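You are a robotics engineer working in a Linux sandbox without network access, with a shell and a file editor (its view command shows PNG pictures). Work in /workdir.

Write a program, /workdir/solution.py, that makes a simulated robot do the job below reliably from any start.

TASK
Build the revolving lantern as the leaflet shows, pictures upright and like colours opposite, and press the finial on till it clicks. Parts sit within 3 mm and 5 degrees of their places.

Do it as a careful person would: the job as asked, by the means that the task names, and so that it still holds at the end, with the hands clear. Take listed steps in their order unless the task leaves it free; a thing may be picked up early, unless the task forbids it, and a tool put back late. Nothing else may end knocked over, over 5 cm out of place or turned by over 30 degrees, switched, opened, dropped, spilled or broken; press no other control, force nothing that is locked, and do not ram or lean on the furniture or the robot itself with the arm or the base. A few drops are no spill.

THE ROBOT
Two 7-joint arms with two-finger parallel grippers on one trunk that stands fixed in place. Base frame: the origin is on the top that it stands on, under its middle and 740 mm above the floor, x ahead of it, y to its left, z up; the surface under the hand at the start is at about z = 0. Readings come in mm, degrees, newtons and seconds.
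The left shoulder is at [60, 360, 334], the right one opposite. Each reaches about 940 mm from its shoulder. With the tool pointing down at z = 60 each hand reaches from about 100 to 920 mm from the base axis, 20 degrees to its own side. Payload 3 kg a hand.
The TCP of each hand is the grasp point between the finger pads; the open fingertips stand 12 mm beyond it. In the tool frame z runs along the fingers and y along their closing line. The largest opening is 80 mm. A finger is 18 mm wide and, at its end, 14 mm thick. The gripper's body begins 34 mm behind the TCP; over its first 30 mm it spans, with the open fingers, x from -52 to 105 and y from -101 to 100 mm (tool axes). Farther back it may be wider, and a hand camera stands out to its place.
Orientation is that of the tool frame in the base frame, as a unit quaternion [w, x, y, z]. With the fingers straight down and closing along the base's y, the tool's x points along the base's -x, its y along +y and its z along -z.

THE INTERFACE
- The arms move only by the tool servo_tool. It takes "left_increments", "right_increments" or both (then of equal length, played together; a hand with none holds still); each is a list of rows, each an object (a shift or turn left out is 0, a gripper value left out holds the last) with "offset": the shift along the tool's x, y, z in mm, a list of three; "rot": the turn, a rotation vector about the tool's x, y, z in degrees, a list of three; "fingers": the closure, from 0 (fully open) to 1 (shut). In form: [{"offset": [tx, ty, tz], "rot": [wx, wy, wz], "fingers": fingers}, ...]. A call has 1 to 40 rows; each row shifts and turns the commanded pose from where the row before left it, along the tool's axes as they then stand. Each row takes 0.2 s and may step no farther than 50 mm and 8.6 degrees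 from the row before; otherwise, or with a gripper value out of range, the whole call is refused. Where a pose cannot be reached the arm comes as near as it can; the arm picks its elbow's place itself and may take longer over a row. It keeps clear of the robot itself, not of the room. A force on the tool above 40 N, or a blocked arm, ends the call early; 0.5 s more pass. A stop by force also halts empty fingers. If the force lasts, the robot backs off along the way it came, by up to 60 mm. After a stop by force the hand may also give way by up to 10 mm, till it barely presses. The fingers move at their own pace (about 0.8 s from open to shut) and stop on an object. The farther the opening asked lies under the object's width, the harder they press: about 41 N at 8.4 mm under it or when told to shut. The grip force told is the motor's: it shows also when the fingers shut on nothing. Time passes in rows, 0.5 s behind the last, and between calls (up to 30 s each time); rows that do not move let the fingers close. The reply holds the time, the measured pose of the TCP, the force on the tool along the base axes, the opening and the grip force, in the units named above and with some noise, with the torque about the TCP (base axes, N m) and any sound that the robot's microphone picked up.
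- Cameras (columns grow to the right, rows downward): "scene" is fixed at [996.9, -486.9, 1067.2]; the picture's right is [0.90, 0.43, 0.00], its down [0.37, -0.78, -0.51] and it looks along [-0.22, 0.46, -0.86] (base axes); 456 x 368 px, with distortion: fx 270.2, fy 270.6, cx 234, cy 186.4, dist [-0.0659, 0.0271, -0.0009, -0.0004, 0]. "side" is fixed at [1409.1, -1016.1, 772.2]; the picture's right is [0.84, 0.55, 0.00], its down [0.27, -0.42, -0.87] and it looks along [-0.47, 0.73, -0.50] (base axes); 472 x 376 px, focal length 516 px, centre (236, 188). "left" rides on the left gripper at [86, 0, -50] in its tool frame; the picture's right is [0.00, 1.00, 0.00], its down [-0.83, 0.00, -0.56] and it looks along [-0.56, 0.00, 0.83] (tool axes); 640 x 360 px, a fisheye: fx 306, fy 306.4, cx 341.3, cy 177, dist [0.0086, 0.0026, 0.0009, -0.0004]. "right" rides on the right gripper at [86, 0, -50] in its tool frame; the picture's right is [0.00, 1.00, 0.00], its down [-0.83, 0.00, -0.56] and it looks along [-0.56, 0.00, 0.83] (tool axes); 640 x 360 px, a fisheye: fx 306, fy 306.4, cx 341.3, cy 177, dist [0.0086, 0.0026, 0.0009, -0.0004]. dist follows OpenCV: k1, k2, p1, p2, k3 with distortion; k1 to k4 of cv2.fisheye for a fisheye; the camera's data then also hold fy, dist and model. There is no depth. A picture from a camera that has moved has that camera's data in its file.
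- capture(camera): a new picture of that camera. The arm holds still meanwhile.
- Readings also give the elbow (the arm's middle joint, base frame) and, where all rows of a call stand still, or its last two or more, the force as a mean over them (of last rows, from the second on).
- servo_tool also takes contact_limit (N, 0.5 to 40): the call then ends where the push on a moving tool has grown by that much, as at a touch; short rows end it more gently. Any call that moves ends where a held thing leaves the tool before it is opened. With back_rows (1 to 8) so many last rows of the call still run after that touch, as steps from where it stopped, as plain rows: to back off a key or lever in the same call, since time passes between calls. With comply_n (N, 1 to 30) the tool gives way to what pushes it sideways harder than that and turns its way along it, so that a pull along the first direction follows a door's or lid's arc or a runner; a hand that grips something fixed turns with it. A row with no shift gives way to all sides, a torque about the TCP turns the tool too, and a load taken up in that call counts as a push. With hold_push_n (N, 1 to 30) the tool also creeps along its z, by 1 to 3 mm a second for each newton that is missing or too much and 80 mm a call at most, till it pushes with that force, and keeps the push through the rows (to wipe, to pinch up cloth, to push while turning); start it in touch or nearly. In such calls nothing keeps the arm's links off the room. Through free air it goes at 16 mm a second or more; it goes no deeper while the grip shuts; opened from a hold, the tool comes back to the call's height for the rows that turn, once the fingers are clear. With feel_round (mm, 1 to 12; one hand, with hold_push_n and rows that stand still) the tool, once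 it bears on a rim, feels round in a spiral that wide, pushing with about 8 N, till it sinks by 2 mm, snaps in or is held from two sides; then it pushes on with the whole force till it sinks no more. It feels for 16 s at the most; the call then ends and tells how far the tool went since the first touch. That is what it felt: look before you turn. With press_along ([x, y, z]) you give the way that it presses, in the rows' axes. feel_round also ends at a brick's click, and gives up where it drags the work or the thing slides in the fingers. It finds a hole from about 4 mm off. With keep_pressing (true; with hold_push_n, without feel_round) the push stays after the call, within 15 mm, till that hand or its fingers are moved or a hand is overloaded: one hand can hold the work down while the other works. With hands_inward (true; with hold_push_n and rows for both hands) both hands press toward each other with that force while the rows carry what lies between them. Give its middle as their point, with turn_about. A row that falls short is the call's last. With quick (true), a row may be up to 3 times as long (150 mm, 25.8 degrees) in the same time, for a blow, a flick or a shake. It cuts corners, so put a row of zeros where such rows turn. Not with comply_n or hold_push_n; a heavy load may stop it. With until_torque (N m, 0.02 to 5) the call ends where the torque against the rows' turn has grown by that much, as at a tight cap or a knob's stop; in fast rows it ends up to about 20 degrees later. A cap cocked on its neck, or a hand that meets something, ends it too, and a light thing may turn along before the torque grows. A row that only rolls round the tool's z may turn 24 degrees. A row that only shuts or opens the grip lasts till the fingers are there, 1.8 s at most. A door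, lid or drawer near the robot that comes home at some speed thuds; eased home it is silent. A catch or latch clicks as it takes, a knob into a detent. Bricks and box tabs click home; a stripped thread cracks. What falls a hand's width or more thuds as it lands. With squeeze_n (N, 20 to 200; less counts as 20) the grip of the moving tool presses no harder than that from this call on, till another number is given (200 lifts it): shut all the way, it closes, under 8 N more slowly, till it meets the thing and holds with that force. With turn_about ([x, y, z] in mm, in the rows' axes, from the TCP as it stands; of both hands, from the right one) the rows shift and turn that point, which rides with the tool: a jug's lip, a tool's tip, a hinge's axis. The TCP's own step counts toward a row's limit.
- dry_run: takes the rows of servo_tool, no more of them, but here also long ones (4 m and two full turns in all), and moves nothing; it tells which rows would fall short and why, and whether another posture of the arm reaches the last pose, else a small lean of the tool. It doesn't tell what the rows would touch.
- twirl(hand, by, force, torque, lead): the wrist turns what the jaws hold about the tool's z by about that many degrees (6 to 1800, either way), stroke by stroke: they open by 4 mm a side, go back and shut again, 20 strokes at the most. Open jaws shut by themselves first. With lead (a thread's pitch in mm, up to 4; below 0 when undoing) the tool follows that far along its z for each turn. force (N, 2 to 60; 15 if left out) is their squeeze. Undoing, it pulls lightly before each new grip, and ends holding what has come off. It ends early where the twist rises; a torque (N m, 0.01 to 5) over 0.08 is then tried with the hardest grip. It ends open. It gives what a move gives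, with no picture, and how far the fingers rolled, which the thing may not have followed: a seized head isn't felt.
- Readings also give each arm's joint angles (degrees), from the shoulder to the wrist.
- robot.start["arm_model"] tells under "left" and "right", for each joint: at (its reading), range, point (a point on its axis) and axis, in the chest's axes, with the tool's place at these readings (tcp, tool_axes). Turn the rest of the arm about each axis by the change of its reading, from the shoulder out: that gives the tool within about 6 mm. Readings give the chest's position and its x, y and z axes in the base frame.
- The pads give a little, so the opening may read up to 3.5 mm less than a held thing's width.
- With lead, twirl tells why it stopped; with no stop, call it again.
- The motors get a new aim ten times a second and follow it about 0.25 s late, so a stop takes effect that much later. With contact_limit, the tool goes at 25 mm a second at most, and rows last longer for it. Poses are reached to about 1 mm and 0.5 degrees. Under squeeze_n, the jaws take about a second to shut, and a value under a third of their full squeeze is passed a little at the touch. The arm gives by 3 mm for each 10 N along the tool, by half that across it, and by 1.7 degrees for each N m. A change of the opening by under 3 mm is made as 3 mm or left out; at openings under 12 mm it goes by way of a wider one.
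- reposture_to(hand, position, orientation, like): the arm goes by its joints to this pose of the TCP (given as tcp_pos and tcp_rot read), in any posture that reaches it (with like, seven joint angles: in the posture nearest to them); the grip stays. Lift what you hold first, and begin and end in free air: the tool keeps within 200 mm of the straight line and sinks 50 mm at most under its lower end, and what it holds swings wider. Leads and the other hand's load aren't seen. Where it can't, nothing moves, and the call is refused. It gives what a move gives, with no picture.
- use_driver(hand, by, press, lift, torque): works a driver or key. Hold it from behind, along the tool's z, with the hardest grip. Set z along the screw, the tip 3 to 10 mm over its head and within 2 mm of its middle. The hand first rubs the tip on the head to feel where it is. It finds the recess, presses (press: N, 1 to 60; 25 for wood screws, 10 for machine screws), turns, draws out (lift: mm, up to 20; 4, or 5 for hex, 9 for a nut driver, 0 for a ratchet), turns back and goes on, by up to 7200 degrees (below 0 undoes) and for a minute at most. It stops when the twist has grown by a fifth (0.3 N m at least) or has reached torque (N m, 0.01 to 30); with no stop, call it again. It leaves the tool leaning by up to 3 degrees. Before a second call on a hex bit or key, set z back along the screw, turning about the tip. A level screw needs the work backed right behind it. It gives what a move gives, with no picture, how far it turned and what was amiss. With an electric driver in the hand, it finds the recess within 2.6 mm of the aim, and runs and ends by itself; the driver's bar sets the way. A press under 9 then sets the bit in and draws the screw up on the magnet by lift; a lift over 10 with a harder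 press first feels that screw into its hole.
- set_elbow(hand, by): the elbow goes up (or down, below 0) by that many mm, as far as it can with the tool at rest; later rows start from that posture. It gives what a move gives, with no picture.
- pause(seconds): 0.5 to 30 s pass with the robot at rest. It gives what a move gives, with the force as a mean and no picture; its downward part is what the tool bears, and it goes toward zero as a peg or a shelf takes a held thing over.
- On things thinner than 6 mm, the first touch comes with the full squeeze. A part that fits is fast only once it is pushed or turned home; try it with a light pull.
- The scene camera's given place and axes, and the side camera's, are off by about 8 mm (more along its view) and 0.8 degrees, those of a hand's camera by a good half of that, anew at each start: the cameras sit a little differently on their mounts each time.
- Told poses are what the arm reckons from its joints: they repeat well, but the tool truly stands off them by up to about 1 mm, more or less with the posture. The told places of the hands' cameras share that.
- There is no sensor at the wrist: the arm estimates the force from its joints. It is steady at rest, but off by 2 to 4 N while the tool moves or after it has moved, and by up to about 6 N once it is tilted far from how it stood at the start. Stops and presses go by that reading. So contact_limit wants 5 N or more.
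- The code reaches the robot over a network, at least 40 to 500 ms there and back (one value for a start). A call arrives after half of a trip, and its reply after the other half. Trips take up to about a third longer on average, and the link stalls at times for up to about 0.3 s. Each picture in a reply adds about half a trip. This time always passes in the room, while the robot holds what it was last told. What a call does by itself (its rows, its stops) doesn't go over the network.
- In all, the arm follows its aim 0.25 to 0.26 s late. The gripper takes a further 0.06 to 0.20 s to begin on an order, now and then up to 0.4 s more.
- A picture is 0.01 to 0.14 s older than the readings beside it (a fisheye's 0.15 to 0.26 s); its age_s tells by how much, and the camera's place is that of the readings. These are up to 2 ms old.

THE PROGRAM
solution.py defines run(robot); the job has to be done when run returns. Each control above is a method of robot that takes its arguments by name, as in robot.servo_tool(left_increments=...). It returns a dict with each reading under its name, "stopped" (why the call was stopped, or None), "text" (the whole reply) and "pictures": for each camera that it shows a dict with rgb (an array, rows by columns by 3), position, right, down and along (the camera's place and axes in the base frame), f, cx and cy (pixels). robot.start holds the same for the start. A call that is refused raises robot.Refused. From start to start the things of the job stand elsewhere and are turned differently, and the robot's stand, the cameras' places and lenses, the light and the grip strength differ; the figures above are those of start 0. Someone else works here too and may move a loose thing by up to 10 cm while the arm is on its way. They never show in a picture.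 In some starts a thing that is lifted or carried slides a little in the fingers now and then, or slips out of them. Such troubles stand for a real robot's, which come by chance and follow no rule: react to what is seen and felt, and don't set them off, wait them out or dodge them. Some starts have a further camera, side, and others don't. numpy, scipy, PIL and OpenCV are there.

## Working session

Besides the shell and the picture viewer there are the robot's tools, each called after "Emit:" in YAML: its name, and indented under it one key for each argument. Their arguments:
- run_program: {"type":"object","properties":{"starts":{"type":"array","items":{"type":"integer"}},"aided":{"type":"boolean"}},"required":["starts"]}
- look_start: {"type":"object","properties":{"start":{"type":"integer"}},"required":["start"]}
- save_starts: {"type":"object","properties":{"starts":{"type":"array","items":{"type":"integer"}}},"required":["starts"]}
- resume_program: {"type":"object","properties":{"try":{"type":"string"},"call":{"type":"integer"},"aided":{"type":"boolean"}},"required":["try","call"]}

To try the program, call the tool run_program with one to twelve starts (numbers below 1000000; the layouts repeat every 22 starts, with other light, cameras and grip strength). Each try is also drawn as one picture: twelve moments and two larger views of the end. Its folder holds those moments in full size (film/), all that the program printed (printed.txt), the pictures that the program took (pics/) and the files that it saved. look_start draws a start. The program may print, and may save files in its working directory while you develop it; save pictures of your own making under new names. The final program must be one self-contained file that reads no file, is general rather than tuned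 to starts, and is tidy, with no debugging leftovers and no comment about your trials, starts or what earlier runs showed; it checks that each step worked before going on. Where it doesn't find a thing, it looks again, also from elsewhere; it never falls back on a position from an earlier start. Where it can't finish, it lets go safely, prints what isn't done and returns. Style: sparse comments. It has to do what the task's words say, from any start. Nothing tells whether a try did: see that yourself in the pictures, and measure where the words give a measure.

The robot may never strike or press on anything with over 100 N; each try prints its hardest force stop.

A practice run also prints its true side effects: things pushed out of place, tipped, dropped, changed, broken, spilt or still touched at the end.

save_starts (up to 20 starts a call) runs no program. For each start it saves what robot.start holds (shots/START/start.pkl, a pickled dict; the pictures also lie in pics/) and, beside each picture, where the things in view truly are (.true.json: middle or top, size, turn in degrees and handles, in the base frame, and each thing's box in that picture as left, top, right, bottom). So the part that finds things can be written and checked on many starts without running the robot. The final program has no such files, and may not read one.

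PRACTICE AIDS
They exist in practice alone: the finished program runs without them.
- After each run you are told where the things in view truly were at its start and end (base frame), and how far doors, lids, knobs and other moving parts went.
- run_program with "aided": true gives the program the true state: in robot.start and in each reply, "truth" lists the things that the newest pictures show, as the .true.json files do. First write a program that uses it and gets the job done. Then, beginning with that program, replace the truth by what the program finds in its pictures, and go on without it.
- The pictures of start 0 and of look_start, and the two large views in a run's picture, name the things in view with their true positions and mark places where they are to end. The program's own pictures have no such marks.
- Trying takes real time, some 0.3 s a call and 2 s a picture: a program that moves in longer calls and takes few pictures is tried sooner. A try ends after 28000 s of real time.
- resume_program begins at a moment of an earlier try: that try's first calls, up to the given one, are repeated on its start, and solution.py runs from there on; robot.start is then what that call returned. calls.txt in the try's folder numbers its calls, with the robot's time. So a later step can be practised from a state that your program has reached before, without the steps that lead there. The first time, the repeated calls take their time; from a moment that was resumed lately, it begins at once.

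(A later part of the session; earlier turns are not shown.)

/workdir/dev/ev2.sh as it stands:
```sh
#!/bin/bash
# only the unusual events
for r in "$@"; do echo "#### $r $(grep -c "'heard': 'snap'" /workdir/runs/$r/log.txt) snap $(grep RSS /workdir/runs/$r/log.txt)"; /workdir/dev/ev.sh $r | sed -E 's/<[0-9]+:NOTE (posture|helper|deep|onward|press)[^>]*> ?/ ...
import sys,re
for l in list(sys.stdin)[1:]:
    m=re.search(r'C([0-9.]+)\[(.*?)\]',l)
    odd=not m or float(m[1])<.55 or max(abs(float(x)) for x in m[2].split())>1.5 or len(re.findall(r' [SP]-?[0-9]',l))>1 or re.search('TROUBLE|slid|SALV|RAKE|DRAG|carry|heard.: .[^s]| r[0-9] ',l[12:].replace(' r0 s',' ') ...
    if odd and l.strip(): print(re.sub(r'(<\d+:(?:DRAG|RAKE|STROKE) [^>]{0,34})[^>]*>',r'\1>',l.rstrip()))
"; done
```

```bash
cd /workdir; cat src/k_planner.py src/l_rescue.py
```

```text
# ---------------------------------------------------------------- choosing what to do

Reach = namedtuple('Reach', 'scores grips starts')
Plan = namedtuple('Plan', 'score grasp seat start hope')
GOOD = .1
STAND_PLAY = 41.


def merit(plans):
    return np.prod([plan.score + .01 * plan.hope for plan in plans])


def outlook(kind):
    """Upright grips on the middle are best; a camera that leans over the fingers sees less of what they hold."""
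    lean, aside = HANDLING[kind].grips[:, 0, 2:].T
    sight = np.exp(-(lean / np.where(lean > 0, .6, 1.1))**2 - (aside / 50)**2)
    return .3 + .7 * sight / sight.max()


def slides(balls, shift, others, room):
    """Whether balls can be moved by shift while they keep that much room, or as much as they have now."""
    path = balls + np.linspace(0, 1, int(np.linalg.norm(shift) / 8) + 2)[:, None, None] * np.r_[shift, 0]
    gaps = clearances(others, path, 20).min(1)
    return gaps.min() > min(room, gaps[0] - .5)


class Planner(Hands):
    def __init__(self, robot):
        super().__init__(robot)
        self.homes, self.unlucky = {}, []

    def parts(self, kind):
        return sorted(name for name in self.scene.poses if kind_of(name) == kind)

    def waiting(self, kind):
        return [name for name in self.parts(kind) if self.scene.carriers.get(name) != 'base']

    def toppled(self, name):
        """Whether a part needs other grips than its usual ones; those of the finial are for when it lies."""
        if name == 'finial':
            return lean_of(self.scene.poses[name]) < 60
        return name in self.scene.fallen and kind_of(name) in ('spindle', 'post', 'panel')

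    def finished(self, shift=0.):
        """The scene as it will be when only the finial is left, with the base shifted by so much."""
        scene = self.scene.copy()
        scene.move('base', moved(scene.poses['base'], shift))
        for kind, h in list(HANDLING.items())[:-1]:
            scene.poses.update(zip(self.parts(kind), level(scene.poses[h.support]) @ np.array(h.seats)))
        return scene

    def luck(self, hand, starts):
        """Postures like those in which a step has just failed count for less."""
        return np.prod([1 - .7 * np.exp(-dot(starts - q, starts - q) / .3) for side, q in self.unlucky if side == hand], 0)

    def reach(self, hand, kind, poses, rise, solids, grips=None, ways=()):
        """For a part at each pose and each grip: the score, the grip turned as is best, and the joints to start in."""
        h = HANDLING[kind]
        turned = turns(h.turns) @ h.grips[:, None] if grips is None else grips.reshape(len(grips), -1, 4, 4)
        tools = np.asarray(poses)[:, None, None] @ turned
        shape = tools.shape[:3]
        ways = [np.broadcast_to(np.reshape(way, (-1, 1, 1, 3)), shape + (3,)).reshape(-1, 3) for way in ways]
        scores, starts = rate(self.arms[hand], tools.reshape(-1, 4, 4), rise, ways, h.opening, solids, self.joints(hand))
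        scores *= self.luck(hand, starts)
        at = (*np.indices(shape[:2]), scores.reshape(shape).argmax(2))
        return Reach(scores.reshape(shape)[at], turned[at[1:]], starts.reshape(shape + (7,))[at])

    def seatings(self, kind, scene):
        h = HANDLING[kind]
        seats = level(scene.poses[h.support]) @ np.array(h.seats)
        return [self.reach(hand, kind, seats, h.entry + 30, self.obstacles(scene=scene)) for hand in HANDS]

    def plans(self, name, poses, scene, seatings, but=()):
        """The best plan for a part from each of the poses to each of its seats."""
        kind = kind_of(name)
        picks = [self.reach(hand, kind, poses, HOVER, self.obstacles([name, *but], scene)) for hand in HANDS]
        scores = np.stack([pick.scores[:, None] * place.scores for pick, place in zip(picks, seatings)], 2)
        scores *= outlook(kind)

        def best(i, seat):
            a, k = np.unravel_index(scores[i, seat].argmax(), scores.shape[2:])
            grasp = Grasp(HANDS[a], name, picks[a].grips[i, k], picks[a].starts[i, k])
            # It counts for a little if one end at least is within reach of a hand.
            hope = (max(r.scores[i].max() for r in picks) + .1) * (max(r.scores[seat].max() for r in seatings) + .1)
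            return Plan(scores[i, seat, a, k], grasp, seat, seatings[a].starts[seat, k], hope)

        return [[best(i, seat) for seat in range(scores.shape[1])] for i in range(len(poses))]

    def prospects(self, name, poses, scene):
        plans = self.plans(name, poses, scene, self.seatings(kind_of(name), scene))
        return np.array([row[0].score for row in plans])

    def assign(self, kind, scene, seatings, but=()):
        """Shares the free seats out among the waiting parts of a kind, with like colours opposite."""
        h, names = HANDLING[kind], [name for name in self.waiting(kind) if not self.toppled(name)]
        seats = (scene.poses[h.support] @ np.array(h.seats))[:, :3, 3]
        taken = {name: np.linalg.norm(seats - scene.poses[name][:3, 3], axis=1).argmin()
                 for name in self.parts(kind) if name not in self.waiting(kind)}
        table = [self.plans(name, [scene.poses[name]], scene, seatings, but)[0] for name in names]
        orders = itertools.permutations(set(range(len(seats))) - set(taken.values()))
        if kind == 'panel':
            orders = [order for order in orders if len({(seat + (name in self.scene.yellow)) % 2 for name, seat in
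                                                        [*taken.items(), *zip(names, order)]}) == 1]
        return max(([row[seat] for row, seat in zip(table, order)] for order in orders), key=merit)

    def most_urgent(self, kind, plans):
        """The hardest of the good plans goes first, unless it gets easier once other parts are out of its way."""
        if max(plan.score for plan in plans) < GOOD:
            return max(plans, key=lambda plan: plan.score)
        alone = self.assign(kind, self.scene, self.seatings(kind, self.scene), self.waiting(kind))
        return min([(a.score**3 / plan.score**2, plan) for a, plan in zip(alone, plans) if plan.score >= GOOD],
                   key=lambda option: option[0])[1]

    def shifts(self, whole, kind):
        """What it would do for the parts of a kind to slide a stand or the base this way or that."""
        scene, movers = self.scene, [whole] + self.scene.riders(whole)
        T, seatings = scene.poses[whole], self.seatings(kind, scene)
        empty = [stand for stand in SEATS if not scene.riders(stand)]
        balls = cover([s for name in movers for s in solids_of(name, scene.poses[name])])
        # A panel would slide along its slot.
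        steps = grid([0], range(-80, 81, 8), [0]) if whole == 'panel stand' else grid(*[range(-72, 73, 18)] * 2, [0])
        for shift in steps @ T[:3, :3].T:
            if (np.linalg.norm((T - self.homes[whole])[:2, 3] + shift[:2]) < STAND_PLAY
                    and slides(balls, shift, scene.solids(movers + empty) + self.clutter, 4)):
                trial = scene.copy()
                trial.move(whole, moved(T, shift))
                plans = self.assign(kind, trial, self.seatings(kind, trial) if whole == 'base' else seatings)
                bump = 1 if slides(balls, shift, scene.solids(movers), 4) else .2
                yield merit(plans) * bump * np.exp(-np.linalg.norm(shift) / 100), whole, shift

    def handle(self, names, shift):
        """The best grasp on one of the parts by which to drag what they stand in, with its score."""
        scene, kind, best = self.scene, kind_of(names[0]), (0, None)
        h, whole = HANDLING[kind], scene.carriers[names[0]]
        movers = [whole] + scene.riders(whole)
        middle = np.mean([scene.poses[name][:3, 3] for name in movers], 0)
        for hand, name, counter in itertools.product(HANDS, names, (1, 0) if kind == 'post' else (0,)):
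            at = [scene.poses[name]]
            # A post is best turned as far as its hole allows, against the way that the whole would swing.
            swing = np.clip(np.cross(at[0][:3, 3] - middle, unit(shift))[2], -12, 12) * (kind == 'post')
            every = (pose(yaw=-swing * counter) @ turns(h.turns)[:, None] @ h.grips).reshape(-1, 4, 4)
            free = self.reach(hand, kind, at, HOVER, self.obstacles([name]), every)
            pull = self.reach(hand, kind, at, HOVER, self.obstacles(movers), every, [shift, shift + HOVER * UP])
            scores = np.minimum(free.scores, pull.scores)[0] * np.tile(outlook(kind), h.turns)
            scores /= 1 + (swing * (1 - counter) / 8)**2
            k = scores.argmax()
            if scores[k] > best[0]:
                best = scores[k], Grasp(hand, name, every[k], pull.starts[0, k])
        return best

    def holds_on_finial(self, poses, scene):
        """For each hand, the ways to take the finial from any side; held by its ends it may squirt out."""
        grips, liking = LYING_GRIPS, .15 + .85 * np.cos(np.radians(LYING_SIDES[:, 0]))**2
        if self.toppled('finial'):
            grips, liking = (turns(ROUND)[:, None] @ STANDING_GRIPS).reshape(-1, 4, 4), 1
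        found = [self.reach(hand, 'finial', poses, HOVER, self.obstacles(['finial'], scene), grips) for hand in HANDS]
        return [(reach, reach.scores * liking) for reach in found]

    def finial_in_reach(self, poses, scene):
        return np.max([scores.max(1) for _, scores in self.holds_on_finial(poses, scene)], 0)

    def strokes(self, name, worth):
        """Pushes that take a part to a better place: what each is worth, where the post starts, and its way; or None."""
        T, others, found = self.scene.poses[name], self.scene.solids([name]) + self.clutter, []
        balls = cover(solids_of(name, T))
        middle = apply(T, middle_of(kind_of(name)))
        for heading in range(0, 360, 15):
            along, across = pose(yaw=heading)[:3, :2].T
            ahead = balls[np.abs((middle - balls[:, :3]) @ across) < balls[:, 3] + 10]
            back = ((middle - ahead[:, :3]) @ along + ahead[:, 3]).max() + 13
            start = pose(*(middle - back * along)[:2], 2.5, heading)
            # It may stand on a leaflet's foot.
            start[2, 3] += 4.5 * (clearances(others, cover(solids_of('post', start))).min() < 4)
            post = cover(solids_of('post', start))
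            for length in (20, 35, 55, 80, 110, 150):
                shift, way = length * along, (length + 5) * along
                if not (middle[0] + shift[0] < max(middle[0], 880) and clearances(others, post).min() > 2.5
                        and slides(balls, shift, others, 8) and slides(post, way, others, 4)):
                    break
                found.append((moved(T, shift), np.exp(-length / 100), start, way))
        if not found:
            return None
        ends, shortness, starts, ways = (np.array(x) for x in zip(*found))
        values = worth(ends)
        return values * (values > GOOD) * shortness, starts, ways

    def sweeps(self, hand, strokes):
        values, starts, ways = strokes
        reach = self.reach(hand, 'post', starts, HOVER, self.obstacles(), ways=[ways, ways + HOVER * UP])
        return reach._replace(scores=reach.scores * values[:, None])


# ---------------------------------------------------------------- parts that have toppled

def rim_grips(tips):
    """Grips on the four edges of a panel."""
    edges = [pose(z=54.5, pitch=90 * k) @ pose(z=-54.5 - 6.5 * (k % 2)) for k in range(4)]
    return np.vstack([edge @ grips(tips, range(-45, 46, 15), (-30, 0, 30)) for edge in edges])


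def low_grips(heights, radius):
    """Slanting grips on a rod that lies on the table with its x down."""
    return np.array([tool_pose((radius - 1.5 - 12 * np.sin(np.radians(t)) - 9 * abs(np.cos(np.radians(t))), 0, z), 0, t, spin)
                     for z, t, spin in grid(heights, range(40, 141, 10), (0, 180))])


# The better grips come first; the finial needs these if it stands.
RESCUE = {'post': np.vstack([HANDLING['post'].grips[::2], low_grips((105, 85, 66), 8)]),
          'spindle': np.vstack([HANDLING['spindle'].grips[::2], low_grips((66, 40), 4.5)]),
          'panel': np.vstack([rim_grips(88), rim_grips(98)]),
          'finial': STANDING_GRIPS}
# Ways to a panel's edge (slant, opening, worth); one that is raised but little is scooped up by the lower finger.
SCOOPS = [(np.eye(4), 32, 1), (np.eye(4), 15, .7)]
SCOOPS += [(pose(roll=side * slant) @ pose(y=side * 35), 80, 1 - slant / 80) for side, slant in grid((-1, 1), (15, 30, 45, 60))]


def guises(kind, T):
    return [T, upended(kind, T)] if kind == 'post' else [T]


class Rescuer(Planner):
    def outlets(self, hand, name, grips):
        """The free places for a part, and how well the hand gets to each with each of the grips."""
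        kind, h = kind_of(name), HANDLING[kind_of(name)]
        places = [place for place in self.vacancies(name) if place[0] != 'light']
        seats = [level(self.scene.poses[support]) @ seat for support, seat in places]
        put = self.reach(hand, kind, seats, h.entry + 30, self.obstacles([name]), turns(h.turns) @ grips[:, None])
        # A post is best squared up in its stand first, and a panel is best not squeezed in between the others.
        liking = [.5 if (support in SEATS) == (kind == 'panel') else 1 for support, _ in places]
        # A panel that is held by its very rim hangs askew.
        return places, put._replace(scores=put.scores * np.c_[liking] * (kind != 'panel' or grips[:, 2, 3] < 105))

    def holds(self, hand, name, spare):
        """All grips on a toppled part and their worth; one that leads to no place should leave room for the other hand."""
        h, grips = HANDLING[kind_of(name)], RESCUE[kind_of(name)]
        room = ramp(np.linalg.norm((grips - h.grips[len(h.grips) // 2])[:, :3, 3], axis=1), -10, 70)
        worth = np.maximum(self.outlets(hand, name, grips)[1].scores.max(0), spare * room) * np.linspace(1, .4, len(grips))
        return (turns(h.turns)[:, None] @ grips).reshape(-1, 4, 4), np.tile(worth, h.turns)

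    def rescues(self, name, poses, solids):
        """For a toppled part at each of the poses: the best grasp, with its score and the pose that it refers to."""
        kind, best = kind_of(name), [(0, None, None)] * len(poses)
        ways = SCOOPS if kind == 'panel' else [(np.eye(4), HANDLING[kind].opening, 1)]
        for hand in HANDS:
            grips, worth = self.holds(hand, name, .3)
            for Ts, (slant, opening, liking) in itertools.product(guises(kind, np.array(poses)), ways):
                tools = (Ts[:, None] @ grips @ slant).reshape(-1, 4, 4)
                scores, starts = rate(self.arms[hand], tools, HOVER, [], opening, solids, self.joints(hand))
                scores *= liking * self.luck(hand, starts) * (tools[:, 2, 1] * slant[1, 3] >= .3 * abs(slant[1, 3]))
                for i, row in enumerate(scores.reshape(len(Ts), -1) * worth):
                    k = row.argmax()
                    if row[k] > best[i][0]:
                        best[i] = row[k], Ts[i], Grasp(hand, name, grips[k] @ slant, starts[i * len(row) + k], slant, opening)
        return best

    def salvage(self, name):
        """Puts a part that has toppled into the lantern or back into its stand; tells whether it could."""
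        score, T, grasp = self.rescues(name, [self.scene.poses[name]], self.obstacles())[0]
        log('SALVAGE', name, round(score, 3), grasp and (grasp.hand, grasp.opening, round(lean_of(grasp.slant)), v6(grasp.grip @ inv(grasp.slant)).round()))  #DEV
        if score:
            self.scene.poses[name] = T
            self.pick(grasp)
            self.deliver(grasp.hand)
        return score > 0

    def inspect(self, hand):
        """Shows the held part to the other hand's camera, to see how it has settled in the fingers."""
        other, load = OTHER[hand], self.loads[hand]
        self.approach(hand, self.posture(hand, MEETING, 0, 0, 0))
        self.travel(other, self.posture(other, MEETING + [0, -190, 70], 90, 35, 180))
        views, tool = [self.look(hand, past_load=False), self.look(other, settle=False)], self.tool(hand)
        views[1].fingers, views[1].slack = views[1].fingers + views[0].fingers + placed(tool, PALM), 1.
        T, share = max((fit(views, LOOKS[kind_of(load.name)], tool @ pose(x, 0, z, pitch=turn) @ load.in_hand,
                            [4, .5, 4, 3, 6, 3], [], tool) for x, z, turn in grid(*[(0, -10, 10)] * 3)), key=lambda f: f[1])
        log('   INSPECT', round(share, 2), v6(inv(tool) @ T @ inv(load.in_hand)).round(1))  #DEV
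        if share > .3:
            self.loads[hand] = load._replace(in_hand=inv(tool) @ T)

    def meeting(self, hand):
        """How the other hand best takes the held part over: the joints of this one, the part's pose and the grasp."""
        other, arm, load, best = OTHER[hand], self.arms[hand], self.loads[hand], (0, None)
        kind, (grips, worth) = kind_of(load.name), self.holds(other, load.name, .03)
        opening = HANDLING[kind].opening + 20
        for tilt, spin in grid(range(30, 106, 15), (0, 180)):
            q = self.posture(hand, MEETING, 90, tilt, spin)
            if np.isnan(q[0]):
                continue
            tool = arm.frames(q)[0, 7]
            solids = self.obstacles() + self.bulk(hand, q, 4, arm.hand_balls(opening)) + solids_of(load.name, tool @ load.in_hand)
            for in_hand in guises(kind, load.in_hand):
                tools = tool @ in_hand @ grips
                scores, starts = rate(self.arms[other], tools @ pose(z=-100), 0, [100 * tools[:, :3, 2]], opening, solids,
                                      self.joints(other))
                k = (scores * worth).argmax()
                if scores[k] * worth[k] > best[0]:
                    best = scores[k] * worth[k], q, in_hand, Grasp(other, load.name, grips[k], starts[k], opening=opening)
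        log('HANDOVER', round(best[0], 3), best[0] and v6(best[3].grip).round())  #DEV
        if not best[0]:
            raise Failed(f'the {kind} cannot be passed from hand to hand')
        return best[1:]

    def hand_over(self, hand):
        q, in_hand, grasp = self.meeting(hand)
        other, h = grasp.hand, HANDLING[kind_of(grasp.name)]
        self.approach(hand, q)
        self.fingers(other, grasp.opening)
        self.travel(other, grasp.start)
        T = self.tool(hand) @ in_hand
        self.glide(other, T @ grasp.grip @ pose(z=-30), 60)
        if not self.glide(other, T @ grasp.grip, 25, contact_limit=8):
            self.fingers(other, 0)
        taken = .55 * h.width < self.gap(other) < h.width + 3
        if taken:
            self.loads[other], self.loads[hand] = self.loads[hand]._replace(in_hand=inv(self.tool(other)) @ T), None
        free = hand if taken else other
        self.fingers(free, grasp.opening)
        self.glide(free, self.tool(free) @ pose(z=-100), 60)
        if not taken:
            raise Failed(f'the {kind_of(grasp.name)} was missed')

    def deliver(self, hand):
        """Passes a part from hand to hand till it is so held that it can be put in a free place."""
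        name = self.loads[hand].name
        for hand in (hand, OTHER[hand]) * 2:
            self.inspect(hand)
            places, put = self.outlets(hand, name, inv(self.loads[hand].in_hand)[None])
            k = put.scores.argmax()
            log('OUTLET', hand, places[k][0], round(put.scores[k, 0], 2))  #DEV
            if put.scores[k, 0] > GOOD / 3:
                self.approach(hand, put.starts[k, 0])
                return self.insert(hand, *places[k])
            self.hand_over(hand)
        raise Failed(f'the {kind_of(name)} cannot be held as it has to be')

    def put_back(self, hand):
        if self.loads[hand].name in self.scene.fallen and kind_of(self.loads[hand].name) in RESCUE:
            return self.deliver(hand)
        super().put_back(hand)
```

```bash
cd /workdir; cat src/m_builder.py src/n_run.py; cat dev/build.py dev/hooks.py dev/x3.py
```

```text
# ---------------------------------------------------------------- building

class Builder(Rescuer):
    def pull(self, grasp, shift):
        hand, whole = grasp.hand, self.scene.carriers[grasp.name]
        self.grasp(grasp)
        before = self.tool(hand)
        self.nudge(hand, shift, 20, contact_limit=10)
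        self.scene.move(whole, moved(self.scene.poses[whole], (self.tool(hand) - before)[:3, 3] * [1, 1, 0]))
        self.fingers(hand, HANDLING[kind_of(grasp.name)].opening)
        self.nudge(hand, HOVER * UP, 60)
        self.locate(hand, grasp.name)

    def drag(self, kind, plans):
        """Slides a stand or the base a little, by a part in it, so that more parts of the kind can be built in."""
        options = [option for whole in (kind + ' stand', 'base') for option in self.shifts(whole, kind)]
        for value, whole, shift in sorted(options, key=lambda option: -option[0]):
            if value < 2 * merit(plans):
                break
            names = [name for name in self.scene.riders(whole) if kind_of(name) == ('post' if whole == 'base' else kind)]
            score, grasp = self.handle(names, shift) if names else (0, None)
            if score > GOOD:
                log('DRAG', whole, grasp.name, grasp.hand, shift.round(), round(value, 3), round(merit(plans), 3), round(score, 2))  #DEV
                if whole == 'base' and self.bring_out_finial(shift):
                    return True
                self.pull(grasp, shift)
                if whole == 'base':
                    # A second grip sets the post square again.
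                    self.pull(self.handle([grasp.name], 0 * UP)[1] or grasp, 0 * UP)
                return True
        return False

    def rake(self, name, worth):
        """Pushes a low part that the hands cannot get at, with a post, to a place of more worth."""
        posts = [post for post in self.parts('post') if len(self.waiting('panel')) == 4 and not self.toppled(post)]
        strokes, options = self.strokes(name, worth), [(0, None, None)]
        if not strokes:
            return False
        for hand in HANDS:
            sweeps = self.sweeps(hand, strokes).scores.max(0)
            for post in posts:
                pick = self.reach(hand, 'post', [self.scene.poses[post]], HOVER, self.obstacles([post]))
                scores = sweeps * pick.scores[0] * outlook('post')
                k = scores.argmax()
                options.append((scores[k], k, Grasp(hand, post, pick.grips[0, k], pick.starts[0, k])))
        score, k, grasp = max(options, key=lambda option: option[0])
        log('RAKE', name, score, grasp and grasp[:2], k)  #DEV
        if score < .01:
            return False
        hand = grasp.hand
        self.pick(grasp)
        for _ in range(4):
            sweeps = self.sweeps(hand, strokes)
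            i = sweeps.scores[:, k].argmax()
            if not sweeps.scores[i, k]:
                break
            start = strokes[1][i] @ sweeps.grips[i, k]
            log('STROKE', strokes[0][i], sweeps.scores[i, k], strokes[1][i][:3, 3], strokes[2][i])  #DEV
            self.approach(hand, sweeps.starts[i, k])
            self.glide(hand, start, 25, contact_limit=6)
            self.nudge(hand, strokes[2][i], 15, contact_limit=8)
            self.nudge(hand, -3 * unit(strokes[2][i]), 15)
            self.nudge(hand, HOVER * UP, 60)
            self.scene.move(name, moved(self.scene.poses[name], strokes[2][i] - 5 * unit(strokes[2][i])))
            self.seek(name, hand)
            strokes = worth([self.scene.poses[name]])[0] <= GOOD and self.strokes(name, worth)
            if not strokes:
                break
        self.put_back(hand)
        return True

    def regrip(self, hand):
        """Takes the spindle deeper, down to the palm, while the other hand holds it by its collar."""
        other, load, arm = OTHER[hand], self.loads[hand], self.arms[hand]
        tilt = np.degrees(np.arcsin(load.in_hand[0, 2]))
        self.fingers(other, 36)
        self.travel(hand, self.posture(hand, MEETING, -90, tilt, 0))
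        self.travel(other, self.posture(other, MEETING - 140 * UP, 90, 95, 180))
        self.measure_load(hand, [self.look(hand, past_load=False)])
        T = self.held(hand) @ pose(yaw=-yaw_of(self.held(hand)) - 90 * arm.side)
        self.glide(other, T @ tool_pose((0, 0, 17), 0, 95, 180), 25, contact_limit=8)
        self.fingers(other, 0)
        log('NOTE helper', self.gap(other), self.force(other), self.force(hand))  #DEV
        if 11 < self.gap(other) < 17:
            self.fingers(hand, 20)
            self.glide(hand, T @ tool_pose((0, 0, 56), 0), 25, contact_limit=8)
            self.nudge(hand, -18 * T[:3, 2], 5, contact_limit=5)
            self.fingers(hand, 0)
            log('NOTE deep', (inv(T) @ self.tool(hand))[:3, 3], self.force(other), self.force(hand))  #DEV
            self.loads[hand] = load._replace(in_hand=inv(self.tool(hand)) @ T)
        self.fingers(other, 36)
        self.nudge(other, -80 * UP, 60)
        self.park(other)
        seat, grip = level(self.scene.poses['light']) @ HANDLING['spindle'].seats[0], inv(self.loads[hand].in_hand)
        reach = self.reach(hand, 'spindle', [seat], 42, self.obstacles(), turns(ROUND) @ grip)
        log('NOTE onward', reach.scores.max().round(2))  #DEV
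        if not reach.scores.any():
            raise Failed('the light is out of reach')
        return reach.starts[0, reach.scores.argmax()]

    def carry_finial(self, finished):
        """Puts the finial down where and how it can be taken for the last step."""
        T, standing = self.scene.poses['finial'], self.toppled('finial')
        taken = self.scene.solids(['finial']) + self.clutter + solids_of('frame', self.homes['frame'])
        spots = grid(range(550, 851, 30), range(-450, 451, 30), [10], [0])
        spots = spots[clearances(taken, spots) > 48]
        poses = np.vstack([pose(x, y) @ turns(ROUND) @ (pose() if standing else FINIAL_REST) for x, y in spots[:, :2]])
        if standing:
            values = np.repeat(self.finial_in_reach(poses[::ROUND], finished), ROUND)
        else:
            values = self.prospects('finial', poses, finished).reshape(len(spots), ROUND)
            values = np.prod([np.roll(values, k, 1) for k in (-1, 0, 1)], 0).ravel()**(1 / 3)
        # Failing that, it goes where the other hand can take it over.
        shared = [self.reach(hand, 'finial', poses, HOVER, self.obstacles(['finial'], finished),
                             np.array([lying_grip(0, 0), lying_grip(180, 0)])).scores.max(1) for hand in HANDS]
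        values = np.maximum(values, .3 * np.min(shared, 0) + .002)
        options = [(0, None, None, None)]
        for hand, (pick, scores) in zip(HANDS, self.holds_on_finial([T], self.scene)):
            ks = np.argsort(-scores[0])[:min(16, (scores > 0).sum())]
            if len(ks):
                put = self.reach(hand, 'finial', poses, HOVER, self.obstacles(['finial']), pick.grips[0, ks])
                total = values[:, None] * put.scores * scores[0, ks]**2
                i, j = np.unravel_index(total.argmax(), total.shape)
                grasp = Grasp(hand, 'finial', pick.grips[0, ks[j]], pick.starts[0, ks[j]])
                options.append((total[i, j], grasp, poses[i], put.starts[i, j]))
                log('   carry option', hand, ks[j], scores[0, ks[j]], put.scores[i, j], values[i], poses[i][:2, 3], yaw_of(poses[i] @ inv(FINIAL_REST)))  #DEV
        score, grasp, spot, start = max(options, key=lambda option: option[0])
        if not score:
            return False
        self.pick(grasp)
        self.travel(grasp.hand, start)
        self.set_down(grasp.hand, spot)
        self.locate(grasp.hand, 'finial')
        return True

    def bring_out_finial(self, shift=0.):
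        """Fetches the finial early if it would be hard to get at once the lantern stands."""
        def now_and_later():
            return [self.finial_in_reach([self.scene.poses['finial']], scene)[0]
                    for scene in (self.scene, self.finished(shift))]

        if max(now_and_later()) < 2.5 * GOOD:
            self.rake('finial', lambda poses: self.finial_in_reach(poses, self.scene) / 2.5)
        now, later = now_and_later()
        log('FINIAL', round(now, 2), round(later, 2))  #DEV
        return later < min(.6, .75 * now) and self.carry_finial(self.finished(shift))

    def dislodge(self, name):
        """Pushes a toppled part to where it can be taken."""
        return self.rake(name, lambda poses: 5 * np.array([r[0] for r in self.rescues(name, poses, self.obstacles([name]))]))

    def make_room(self, kind, plans):
        if kind in ('post', 'panel'):
            return self.drag(kind, plans)
        if kind == 'finial':
            return self.carry_finial(self.scene)
        return kind in LOOSE and self.rake(kind, lambda poses: self.prospects(kind, poses, self.scene))

    def add(self, kind):
        """Builds in one part of that kind, after making room if need be."""
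        for tries_left in (4, 3, 2, 1, 0):
            self.scene.straighten()
            toppled = list(filter(self.toppled, self.waiting(kind)))
            if any(map(self.salvage, toppled)):
                return
            if toppled == self.waiting(kind):
                if not (tries_left and self.dislodge(toppled[0])):
                    raise Lost(f'the {kind} lies where it cannot be taken')
                continue
            plans = self.assign(kind, self.scene, self.seatings(kind, self.scene))
            log('PLANS', [(p.grasp.name, p.grasp.hand[0], p.seat, round(float(p.score), 2)) for p in plans])  #DEV
            if min(p.score for p in plans) > (GOOD if kind == 'light' else 2.5 * GOOD) or not tries_left or not self.make_room(kind, plans):
                break
        plan = self.most_urgent(kind, plans)
        hand, h = plan.grasp.hand, HANDLING[kind]
        if not plan.score:
            raise Failed(f'the {kind} is out of reach')
        log('JOB', plan.grasp.name, hand, plan.seat, round(plan.score, 2), 'tilt', round(np.degrees(np.arcsin(-inv(plan.grasp.grip)[0, 2]))))  #DEV
        self.pick(plan.grasp)
        self.travel(hand, self.regrip(hand) if kind == 'spindle' else plan.start)
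        self.insert(hand, h.support, h.seats[plan.seat])

    def square(self, seat):
        """The panels twist a post in its hole as they go in; a pinch on its peg turns it back."""
        options, opening = [], HANDLING['post'].opening
        for hand in HANDS:
            reach = self.reach(hand, 'post', [level(self.scene.poses['base']) @ seat], HOVER, self.obstacles(), PEG_GRIPS)
            options += zip(reach.scores[0] * np.exp(-(PEG_TILTS / 25)**2), [hand] * len(PEG_TILTS), reach.grips[0], reach.starts[0])
        score, hand, grip, start = max(options, key=lambda option: option[0])
        log('SQUARE', hand, round(score, 2), round(np.degrees(np.arcsin(-inv(grip)[0, 2]))), seat[:2, 3])  #DEV
        if score < GOOD / 3:
            return
        self.fingers(hand, opening)
        self.approach(hand, start)
        self.watch([hand], 'base')
        goal = level(self.scene.poses['base']) @ seat @ grip
        self.glide(hand, moved(goal, 15 * UP), 60)
        self.glide(hand, goal, 15, contact_limit=8)
        self.fingers(hand, 0)
        pinched = 4 < self.gap(hand) < 11
        self.fingers(hand, opening)
        self.nudge(hand, HOVER * UP, 60)
        if not pinched:
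            raise Failed('the peg of a post was missed')

    def recover(self, trouble):
        """Frees the hands, and looks for what went missing."""
        low = min(HANDS, key=lambda hand: self.tool(hand)[2, 3])
        if not self.loads[low]:
            self.fingers(low, min(self.gap(low) + 12, 80))
        self.nudge(low, np.clip(260 - self.tool(low)[2, 3], 0, 50) * UP, 40)
        if isinstance(trouble, Missing):
            self.seek(trouble.name, low)
            self.homes[trouble.name] = self.scene.poses[trouble.name]
        for hand in HANDS:
            if self.loads[hand]:
                self.put_back(hand)

    def persist(self, action, *arguments):
        trouble, self.unlucky = None, []
        for _ in range(8):
            try:
                if trouble:
                    self.recover(trouble)
                if action == self.add and not self.waiting(*arguments):
                    return
                return action(*arguments)
            except Lost:
                raise
            except Failed as failure:
                log('TROUBLE', failure)  #DEV
                trouble = failure
                self.unlucky += self.aims.items()
        raise trouble

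    def begin(self):
        views = self.get_bearings()
        self.homes = dict(self.scene.poses)
        self.scene.yellow = set(sorted(self.parts('panel'), key=lambda panel: self.scene.yellowness(panel, views))[2:])

    def build(self):
        for kind in HANDLING:
            if kind != 'finial' and self.waiting(kind):
                self.persist(self.bring_out_finial)
            while self.waiting(kind):
                self.persist(self.add, kind)
                checkpoint(self, f'{kind}{len(self.waiting(kind))}')  #DEV
            for seat in HANDLING['post'].seats if kind == 'panel' else ():
                try:
                    self.persist(self.square, seat)
                except Failed as failure:
                    print(f'A post may be twisted, since {failure}.')

    def withdraw(self):
        """Sets down what the hands still hold, and takes them out of the way."""
        for hand in HANDS:
            for action in (self.put_back, self.lower, self.park):
                try:
                    if self.loads[hand] or action == self.park:
                        action(hand)
                except Failed as failure:
                    print(failure)

    def lower(self, hand):
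        self.nudge(hand, -self.tool(hand)[2, 3] * UP, 25, contact_limit=6)
        self.release(hand, self.held(hand))


def run(robot):
    builder = Builder(robot)
    try:
        builder.begin()
        builder.build()
        print('The lantern is built.')
    except Failed as failure:
        left = [kind for kind in HANDLING if builder.waiting(kind) or not builder.parts(kind)]
        print(f'Not finished, since {failure}. Not built in: {", ".join(left)}.')
    finally:
        builder.withdraw()
import glob,sys,re
def text(files,final=False):
    out=''.join(open(f).read() for f in files)
    if final: out=''.join(l for l in out.splitlines(True) if not l.rstrip().endswith('#DEV'))
    return out
def load(*extra):
    import types
    m=types.ModuleType('sol'); src=text(sorted(glob.glob('/workdir/src/[a-x]_*.py'))+list(extra))
    open('/tmp/sol_all.py','w').write(src)
    exec(compile(src,'/tmp/sol_all.py','exec'),m.__dict__); sys.modules['sol']=m
    return m
if __name__=='__main__':
    final='final' in sys.argv
    extra=[a for a in sys.argv[1:] if a.endswith('.py')]
    open('/workdir/solution.py','w').write(text(sorted(glob.glob('/workdir/src/[a-x]_*.py'))+extra,final))


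import pickle, time, traceback, base64, zlib
np.set_printoptions(precision=2, suppress=True, linewidth=200)
VIEWS, FITS, NCALL, LAST = [], [], [0], [0]
def log(*a): print(*a, file=open('log.txt', 'a'))
def v6(T): return np.r_[T[:3, 3], rotvec(T[:3, :3])]
_call = Body.call
KNOWN = set()
def call(self, control, **kw):
    r = _call(self, control, **kw); NCALL[0] += 1; LAST[0] = NCALL[0]
    h = kw.get('hand') or ('left' if 'left_increments' in kw else 'right' if 'right_increments' in kw else getattr(self, 'lasthand', 'right'))
    self.lasthand = h
    o = {k: v for k, v in kw.items() if k not in ('hand', 'position', 'orientation', 'like', 'left_increments', 'right_increments', 'seconds')}
    extra = {k: v for k, v in self.state.items() if not k.startswith(('left_', 'right_', 'chest')) and 'joints allow' not in k and not k.startswith('stopped') and k not in ('time_s', 'text', 'stopped', 'pictures', 'truth', 'stops so far')}
    log(f"  [{NCALL[0]} {self.state['time_s']}] {control[:5]} {h[0]} {o or ''} p{self.tool(h)[:3,3]} F{self.force(h)} M{np.array(self.state[h+'_moment'])} g{self.gap(h)} {(r or '')[:75]} {('EXTRA ' + str(extra)) if extra else ''}")
    if 'like' in kw and np.abs(np.array(kw['like']) - self.state[h + '_joint angles']).max() > 6: log('NOTE posture', (np.array(kw['like']) - self.state[h + '_joint angles']).round())
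    print(NCALL[0], self.state['text'], file=open('text.txt', 'a'))
    return r
Body.call = call
_look = Body.look
def look(self, hand, *a, **k):
    v = _look(self, hand, *a, **k); NCALL[0] += 1; v.index = len(VIEWS); VIEWS.append(v)
    for i in range(12, len(VIEWS) - 8):
        if not isinstance(VIEWS[i], dict): VIEWS[i] = slim(VIEWS[i])
    log(f'  view {v.index} {hand}'); return v
Body.look = look
_fit = fit
def fit(views, shape, T, spread, others, pivot=None, *a, **k):
    kind = ([n for n, s in [*SHAPES.items(), *LOOKS.items()] if s is shape] + ['lantern'])[0]
    X, share = _fit(views, shape, T, spread, others, pivot, *a, **k)
    if len(views) < 10 and all(hasattr(v, 'index') for v in views) and (kind != 'leaflet'):
        P = T if pivot is None else pivot
        FITS.append(zlib.compress(pickle.dumps(([v.index for v in views], kind, T, X, share, [tuple(s) for s in others], spread, pivot, [tuple(s) for s in shape])), 1))
        log(f'  fit {len(FITS)-1} {kind} v{[v.index for v in views]} share {share:.2f} d{v6(inv(P) @ X @ inv(T) @ P)} at {X[:3,3]} yaw {yaw_of(X):.1f} lean {lean_of(X):.1f}')
    return X, share
def checkpoint(self, tag):
    d = {k: v for k, v in self.__dict__.items() if k not in ('robot', 'state', 'arms', 'scene')}
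    d['loads'] = {h: l and tuple(l) for h, l in self.loads.items()}; d['clutter'] = [tuple(c) for c in self.clutter]
    pickle.dump((d, self.scene.__dict__, LAST[0]), open(f'cp_{tag}.pkl', 'wb')); log(f'== {tag} call {LAST[0]} t {self.state["time_s"]}')
def restore(self, blob):
    d, sc, NCALL[0] = pickle.loads(zlib.decompress(base64.b64decode(blob)))
    self.__dict__.update(d); self.scene.__dict__.update(sc); self.loads = {h: l and Load(*l) for h, l in d['loads'].items()}
    self.clutter = [Solid(*c) for c in self.clutter]
    if 'yellow' in d: self.scene.yellow = d['yellow']
def slim(v):
    d = dict({k: x for k, x in v.__dict__.items() if k not in ('maps', 'image', 'fingers')}, fingers=[tuple(s) for s in v.fingers], grey=np.median((v.rgb / (v.image + 1e-6)).reshape(-1, 3)[::7], 0))
    d['rgb'] = cv2.imencode('.png', d['rgb'])[1].tobytes(); return d
def dump():
    vs = [v if isinstance(v, dict) else slim(v) for v in VIEWS]
    import resource; log('RSS', resource.getrusage(0).ru_maxrss // 1000, 'cpu', round(time.process_time()))
    fs = FITS
    pickle.dump((vs, fs), open('fits.pkl', 'wb'))
_begin, _run = Builder.begin, run
def begin(self):
    if 'BLOB' in globals(): restore(self, BLOB)
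    else:
        _begin(self); checkpoint(self, 'survey')
        log('SCENE', {n: (T[:3, 3].round(1).tolist(), round(yaw_of(T), 1)) for n, T in self.scene.poses.items()}, self.scene.yellow)
Builder.begin = begin
def run(robot):
    try: _run(robot)
    except Exception:
        log(traceback.format_exc()); print('EXC', traceback.format_exc()[-300:])
    dump()
```

```bash
cd /workdir; cp -r src dev/src_087pre; grep -n '' src/*.py | grep -v '#DEV' | awk -F: '{l=$0; sub(/^[^:]*:[^:]*:/,"",l); if (length(l)>120) print length(l) " " $0}'
```

```text
124 src/e_find.py:61:            wooden, broad = np.array([(s.paint == 'wood', s.half[0] > 20) for s in v.fingers + solids]).T[:, hits.argmin(0)]
134 src/e_find.py:64:            proof = np.where(np.isfinite(depth), .35 + np.where(wooden, np.where(broad, .35, -.35), 0), (ahead > 480) & (ahead < 930))
121 src/e_find.py:104:                score = cv2.scaleAdd(self.layer(paint, floor + z)[j:j + len(self.ys), i:i + len(self.xs)], weight, score)
127 src/e_find.py:119:            for patch in sorted(cv2.findContours(mask, cv2.RETR_EXTERNAL, cv2.CHAIN_APPROX_NONE)[0], key=cv2.contourArea)[-2:]:
122 src/e_find.py:122:                quad = next(q for slack in np.geomspace(.005, 9, 60) if len(q := cv2.approxPolyDP(hull, slack, True)) < 5)
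132 src/e_find.py:131:        likes = [np.float32(likeness(paint, v.image) * (1 - plain * (paint == 'wood'))) for v, plain in zip(self.views, self.plain)]
125 src/f_mounts.py:54:    offsets = [np.median([trace(v, p, n, np.full(7, 'dark'), 3)[0] for v in views]) for p, n in zip(pixels(points), normals)]
124 src/g_scene.py:103:        perched = [found for floor in (20, 136) if kind in ('drum', 'roof', 'frame') for found in maps.find(kind, 1, floor)]
122 src/i_body.py:66:        rows = [{'offset': (shift @ twist(np.r_[0, 0, 0, turn * i / n])[:3, :3] / n).tolist(), 'rot': (turn / n).tolist()}
123 src/i_body.py:110:            stopped = self.call('reposture_to', hand=hand, position=T[:3, 3].tolist(), like=self.arms[hand].to_readings(q),
121 src/j_build.py:49:LOOKOUTS = np.array([pose(yaw=side) @ tool_pose(apply(pose(pitch=rise), (-far, 0, 0)), pan, 90 - rise, 180) @ inv(CAMERA)
123 src/j_build.py:50:                     for side, rise, far, pan in grid(range(0, 360, 15), (20, 30, 40, 50), (270, 340, 420), (-30, 0, 30))])
123 src/j_build.py:77:    far = max((fit(views, shape, moved(T, rise * UP), wide, others, pivot, reaches) for rise in rises), key=lambda f: f[1])
123 src/j_build.py:187:        scores, starts = rate(self.arms[other], tools, 0, [], self.gap(other), self.obstacles() + busy, self.joints(other))
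126 src/j_build.py:189:        targets = [cover(solids_of(kind, self.held(hand)))[:, :3], apply(pose(*seat[:2, 3], 20), np.c_[circle(70), [0] * 12])]
122 src/j_build.py:192:            shown = [np.mean(cast(screens, eye, unit(p - eye)).min(0) > np.linalg.norm(p - eye, axis=1)) for p in targets]
123 src/j_build.py:193:            scores[k] *= np.prod(shown) * (.2 + abs(unit(middle - eye) @ tool[:3, 1])) * 300 / np.linalg.norm(middle - eye)
124 src/j_build.py:311:        T, share = refit(views, LOOKS[kind], seat, others, seat, [1, 1, .5, .5, .5, 1], [4, 4, 1.5, 3, 3, 4], (1, 5, 9, 13))
123 src/k_planner.py:56:        return np.prod([1 - .7 * np.exp(-dot(starts - q, starts - q) / .3) for side, q in self.unlucky if side == hand], 0)
121 src/k_planner.py:65:        scores, starts = rate(self.arms[hand], tools.reshape(-1, 4, 4), rise, ways, h.opening, solids, self.joints(hand))
121 src/k_planner.py:165:        """Pushes that take a part to a better place: what each is worth, where the post starts, and its way; or None."""
126 src/l_rescue.py:13:    return np.array([tool_pose((radius - 1.5 - 12 * np.sin(np.radians(t)) - 9 * abs(np.cos(np.radians(t))), 0, z), 0, t, spin)
128 src/l_rescue.py:24:SCOOPS += [(pose(roll=side * slant) @ pose(y=side * 35), 80, 1 - slant / 80) for side, slant in grid((-1, 1), (15, 30, 45, 60))]
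123 src/l_rescue.py:44:        """All grips on a toppled part and their worth; one that leads to no place should leave room for the other hand."""
123 src/l_rescue.py:47:        worth = np.maximum(self.outlets(hand, name, grips)[1].scores.max(0), spare * room) * np.linspace(1, .4, len(grips))
126 src/l_rescue.py:63:                        best[i] = row[k], Ts[i], Grasp(hand, name, grips[k] @ slant, starts[i * len(row) + k], slant, opening)
124 src/l_rescue.py:84:                            [4, .5, 4, 3, 6, 3], [], tool) for x, z, turn in grid(*[(0, -10, 10)] * 3)), key=lambda f: f[1])
130 src/l_rescue.py:99:            solids = self.obstacles() + self.bulk(hand, q, 4, arm.hand_balls(opening)) + solids_of(load.name, tool @ load.in_hand)
122 src/l_rescue.py:102:                scores, starts = rate(self.arms[other], tools @ pose(z=-100), 0, [100 * tools[:, :3, 2]], opening, solids,
122 src/l_rescue.py:106:                    best = scores[k] * worth[k], q, in_hand, Grasp(other, load.name, grips[k], starts[k], opening=opening)
121 src/m_builder.py:22:            names = [name for name in self.scene.riders(whole) if kind_of(name) == ('post' if whole == 'base' else kind)]
125 src/m_builder.py:152:        return self.rake(name, lambda poses: 5 * np.array([r[0] for r in self.rescues(name, poses, self.obstacles([name]))]))
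140 src/m_builder.py:174:            if min(p.score for p in plans) > (GOOD if kind == 'light' else 2.5 * GOOD) or not tries_left or not self.make_room(kind, plans):
122 src/m_builder.py:189:            reach = self.reach(hand, 'post', [level(self.scene.poses['base']) @ seat], HOVER, self.obstacles(), PEG_GRIPS)
132 src/m_builder.py:190:            options += zip(reach.scores[0] * np.exp(-(PEG_TILTS / 25)**2), [hand] * len(PEG_TILTS), reach.grips[0], reach.starts[0])
```

```bash
cd /workdir; cat dev/sub.py; cat dev/ev3.sh; cat dev/mk.sh; df -h . | tail -1
```

```text
def sub(p,*pairs):
    p='/workdir/'+p; s=open(p).read()
    for a,b in zip(pairs[::2],pairs[1::2]):
        assert s.count(a)==1,(p,a,s.count(a)); s=s.replace(a,b)
    open(p,'w').write(s)
#!/bin/bash
r=$1; shift
bash /workdir/dev/ev2.sh $(for s in "$@"; do echo ${r}_start$s; done) | cut -c1-460 | grep -vE "^[0-9]+:[a-z#0-9]+ [lr][0-9] s[0-9.]+ t-?[0-9]+ w[0-9.]+( <[0-9]+:NOTE slid[^>]*>)? S-?[0-9.]+ C0.[5-9][0-9]*\[[^]]*\]( <[0-9]+:(carry|DRAG)[^>]*>)*$" | grep -vE "^(<[0-9]+:carry> ?)*$"
#!/bin/bash
export OMP_NUM_THREADS=1 OPENBLAS_NUM_THREADS=1; cd /workdir/dev; a=(); b=(); i=0
for s in "$@"; do if (( i++ % 2 )); then b+=($s); else a+=($s); fi; done
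python mock.py ${a[@]} > /tmp/a.txt 2>&1 & sleep 2; python mock.py ${b[@]} > /tmp/b.txt 2>&1; wait; cat /tmp/a.txt /tmp/b.txt | sort -n -s
/dev/vda        252G   20G   63G  24% /
```

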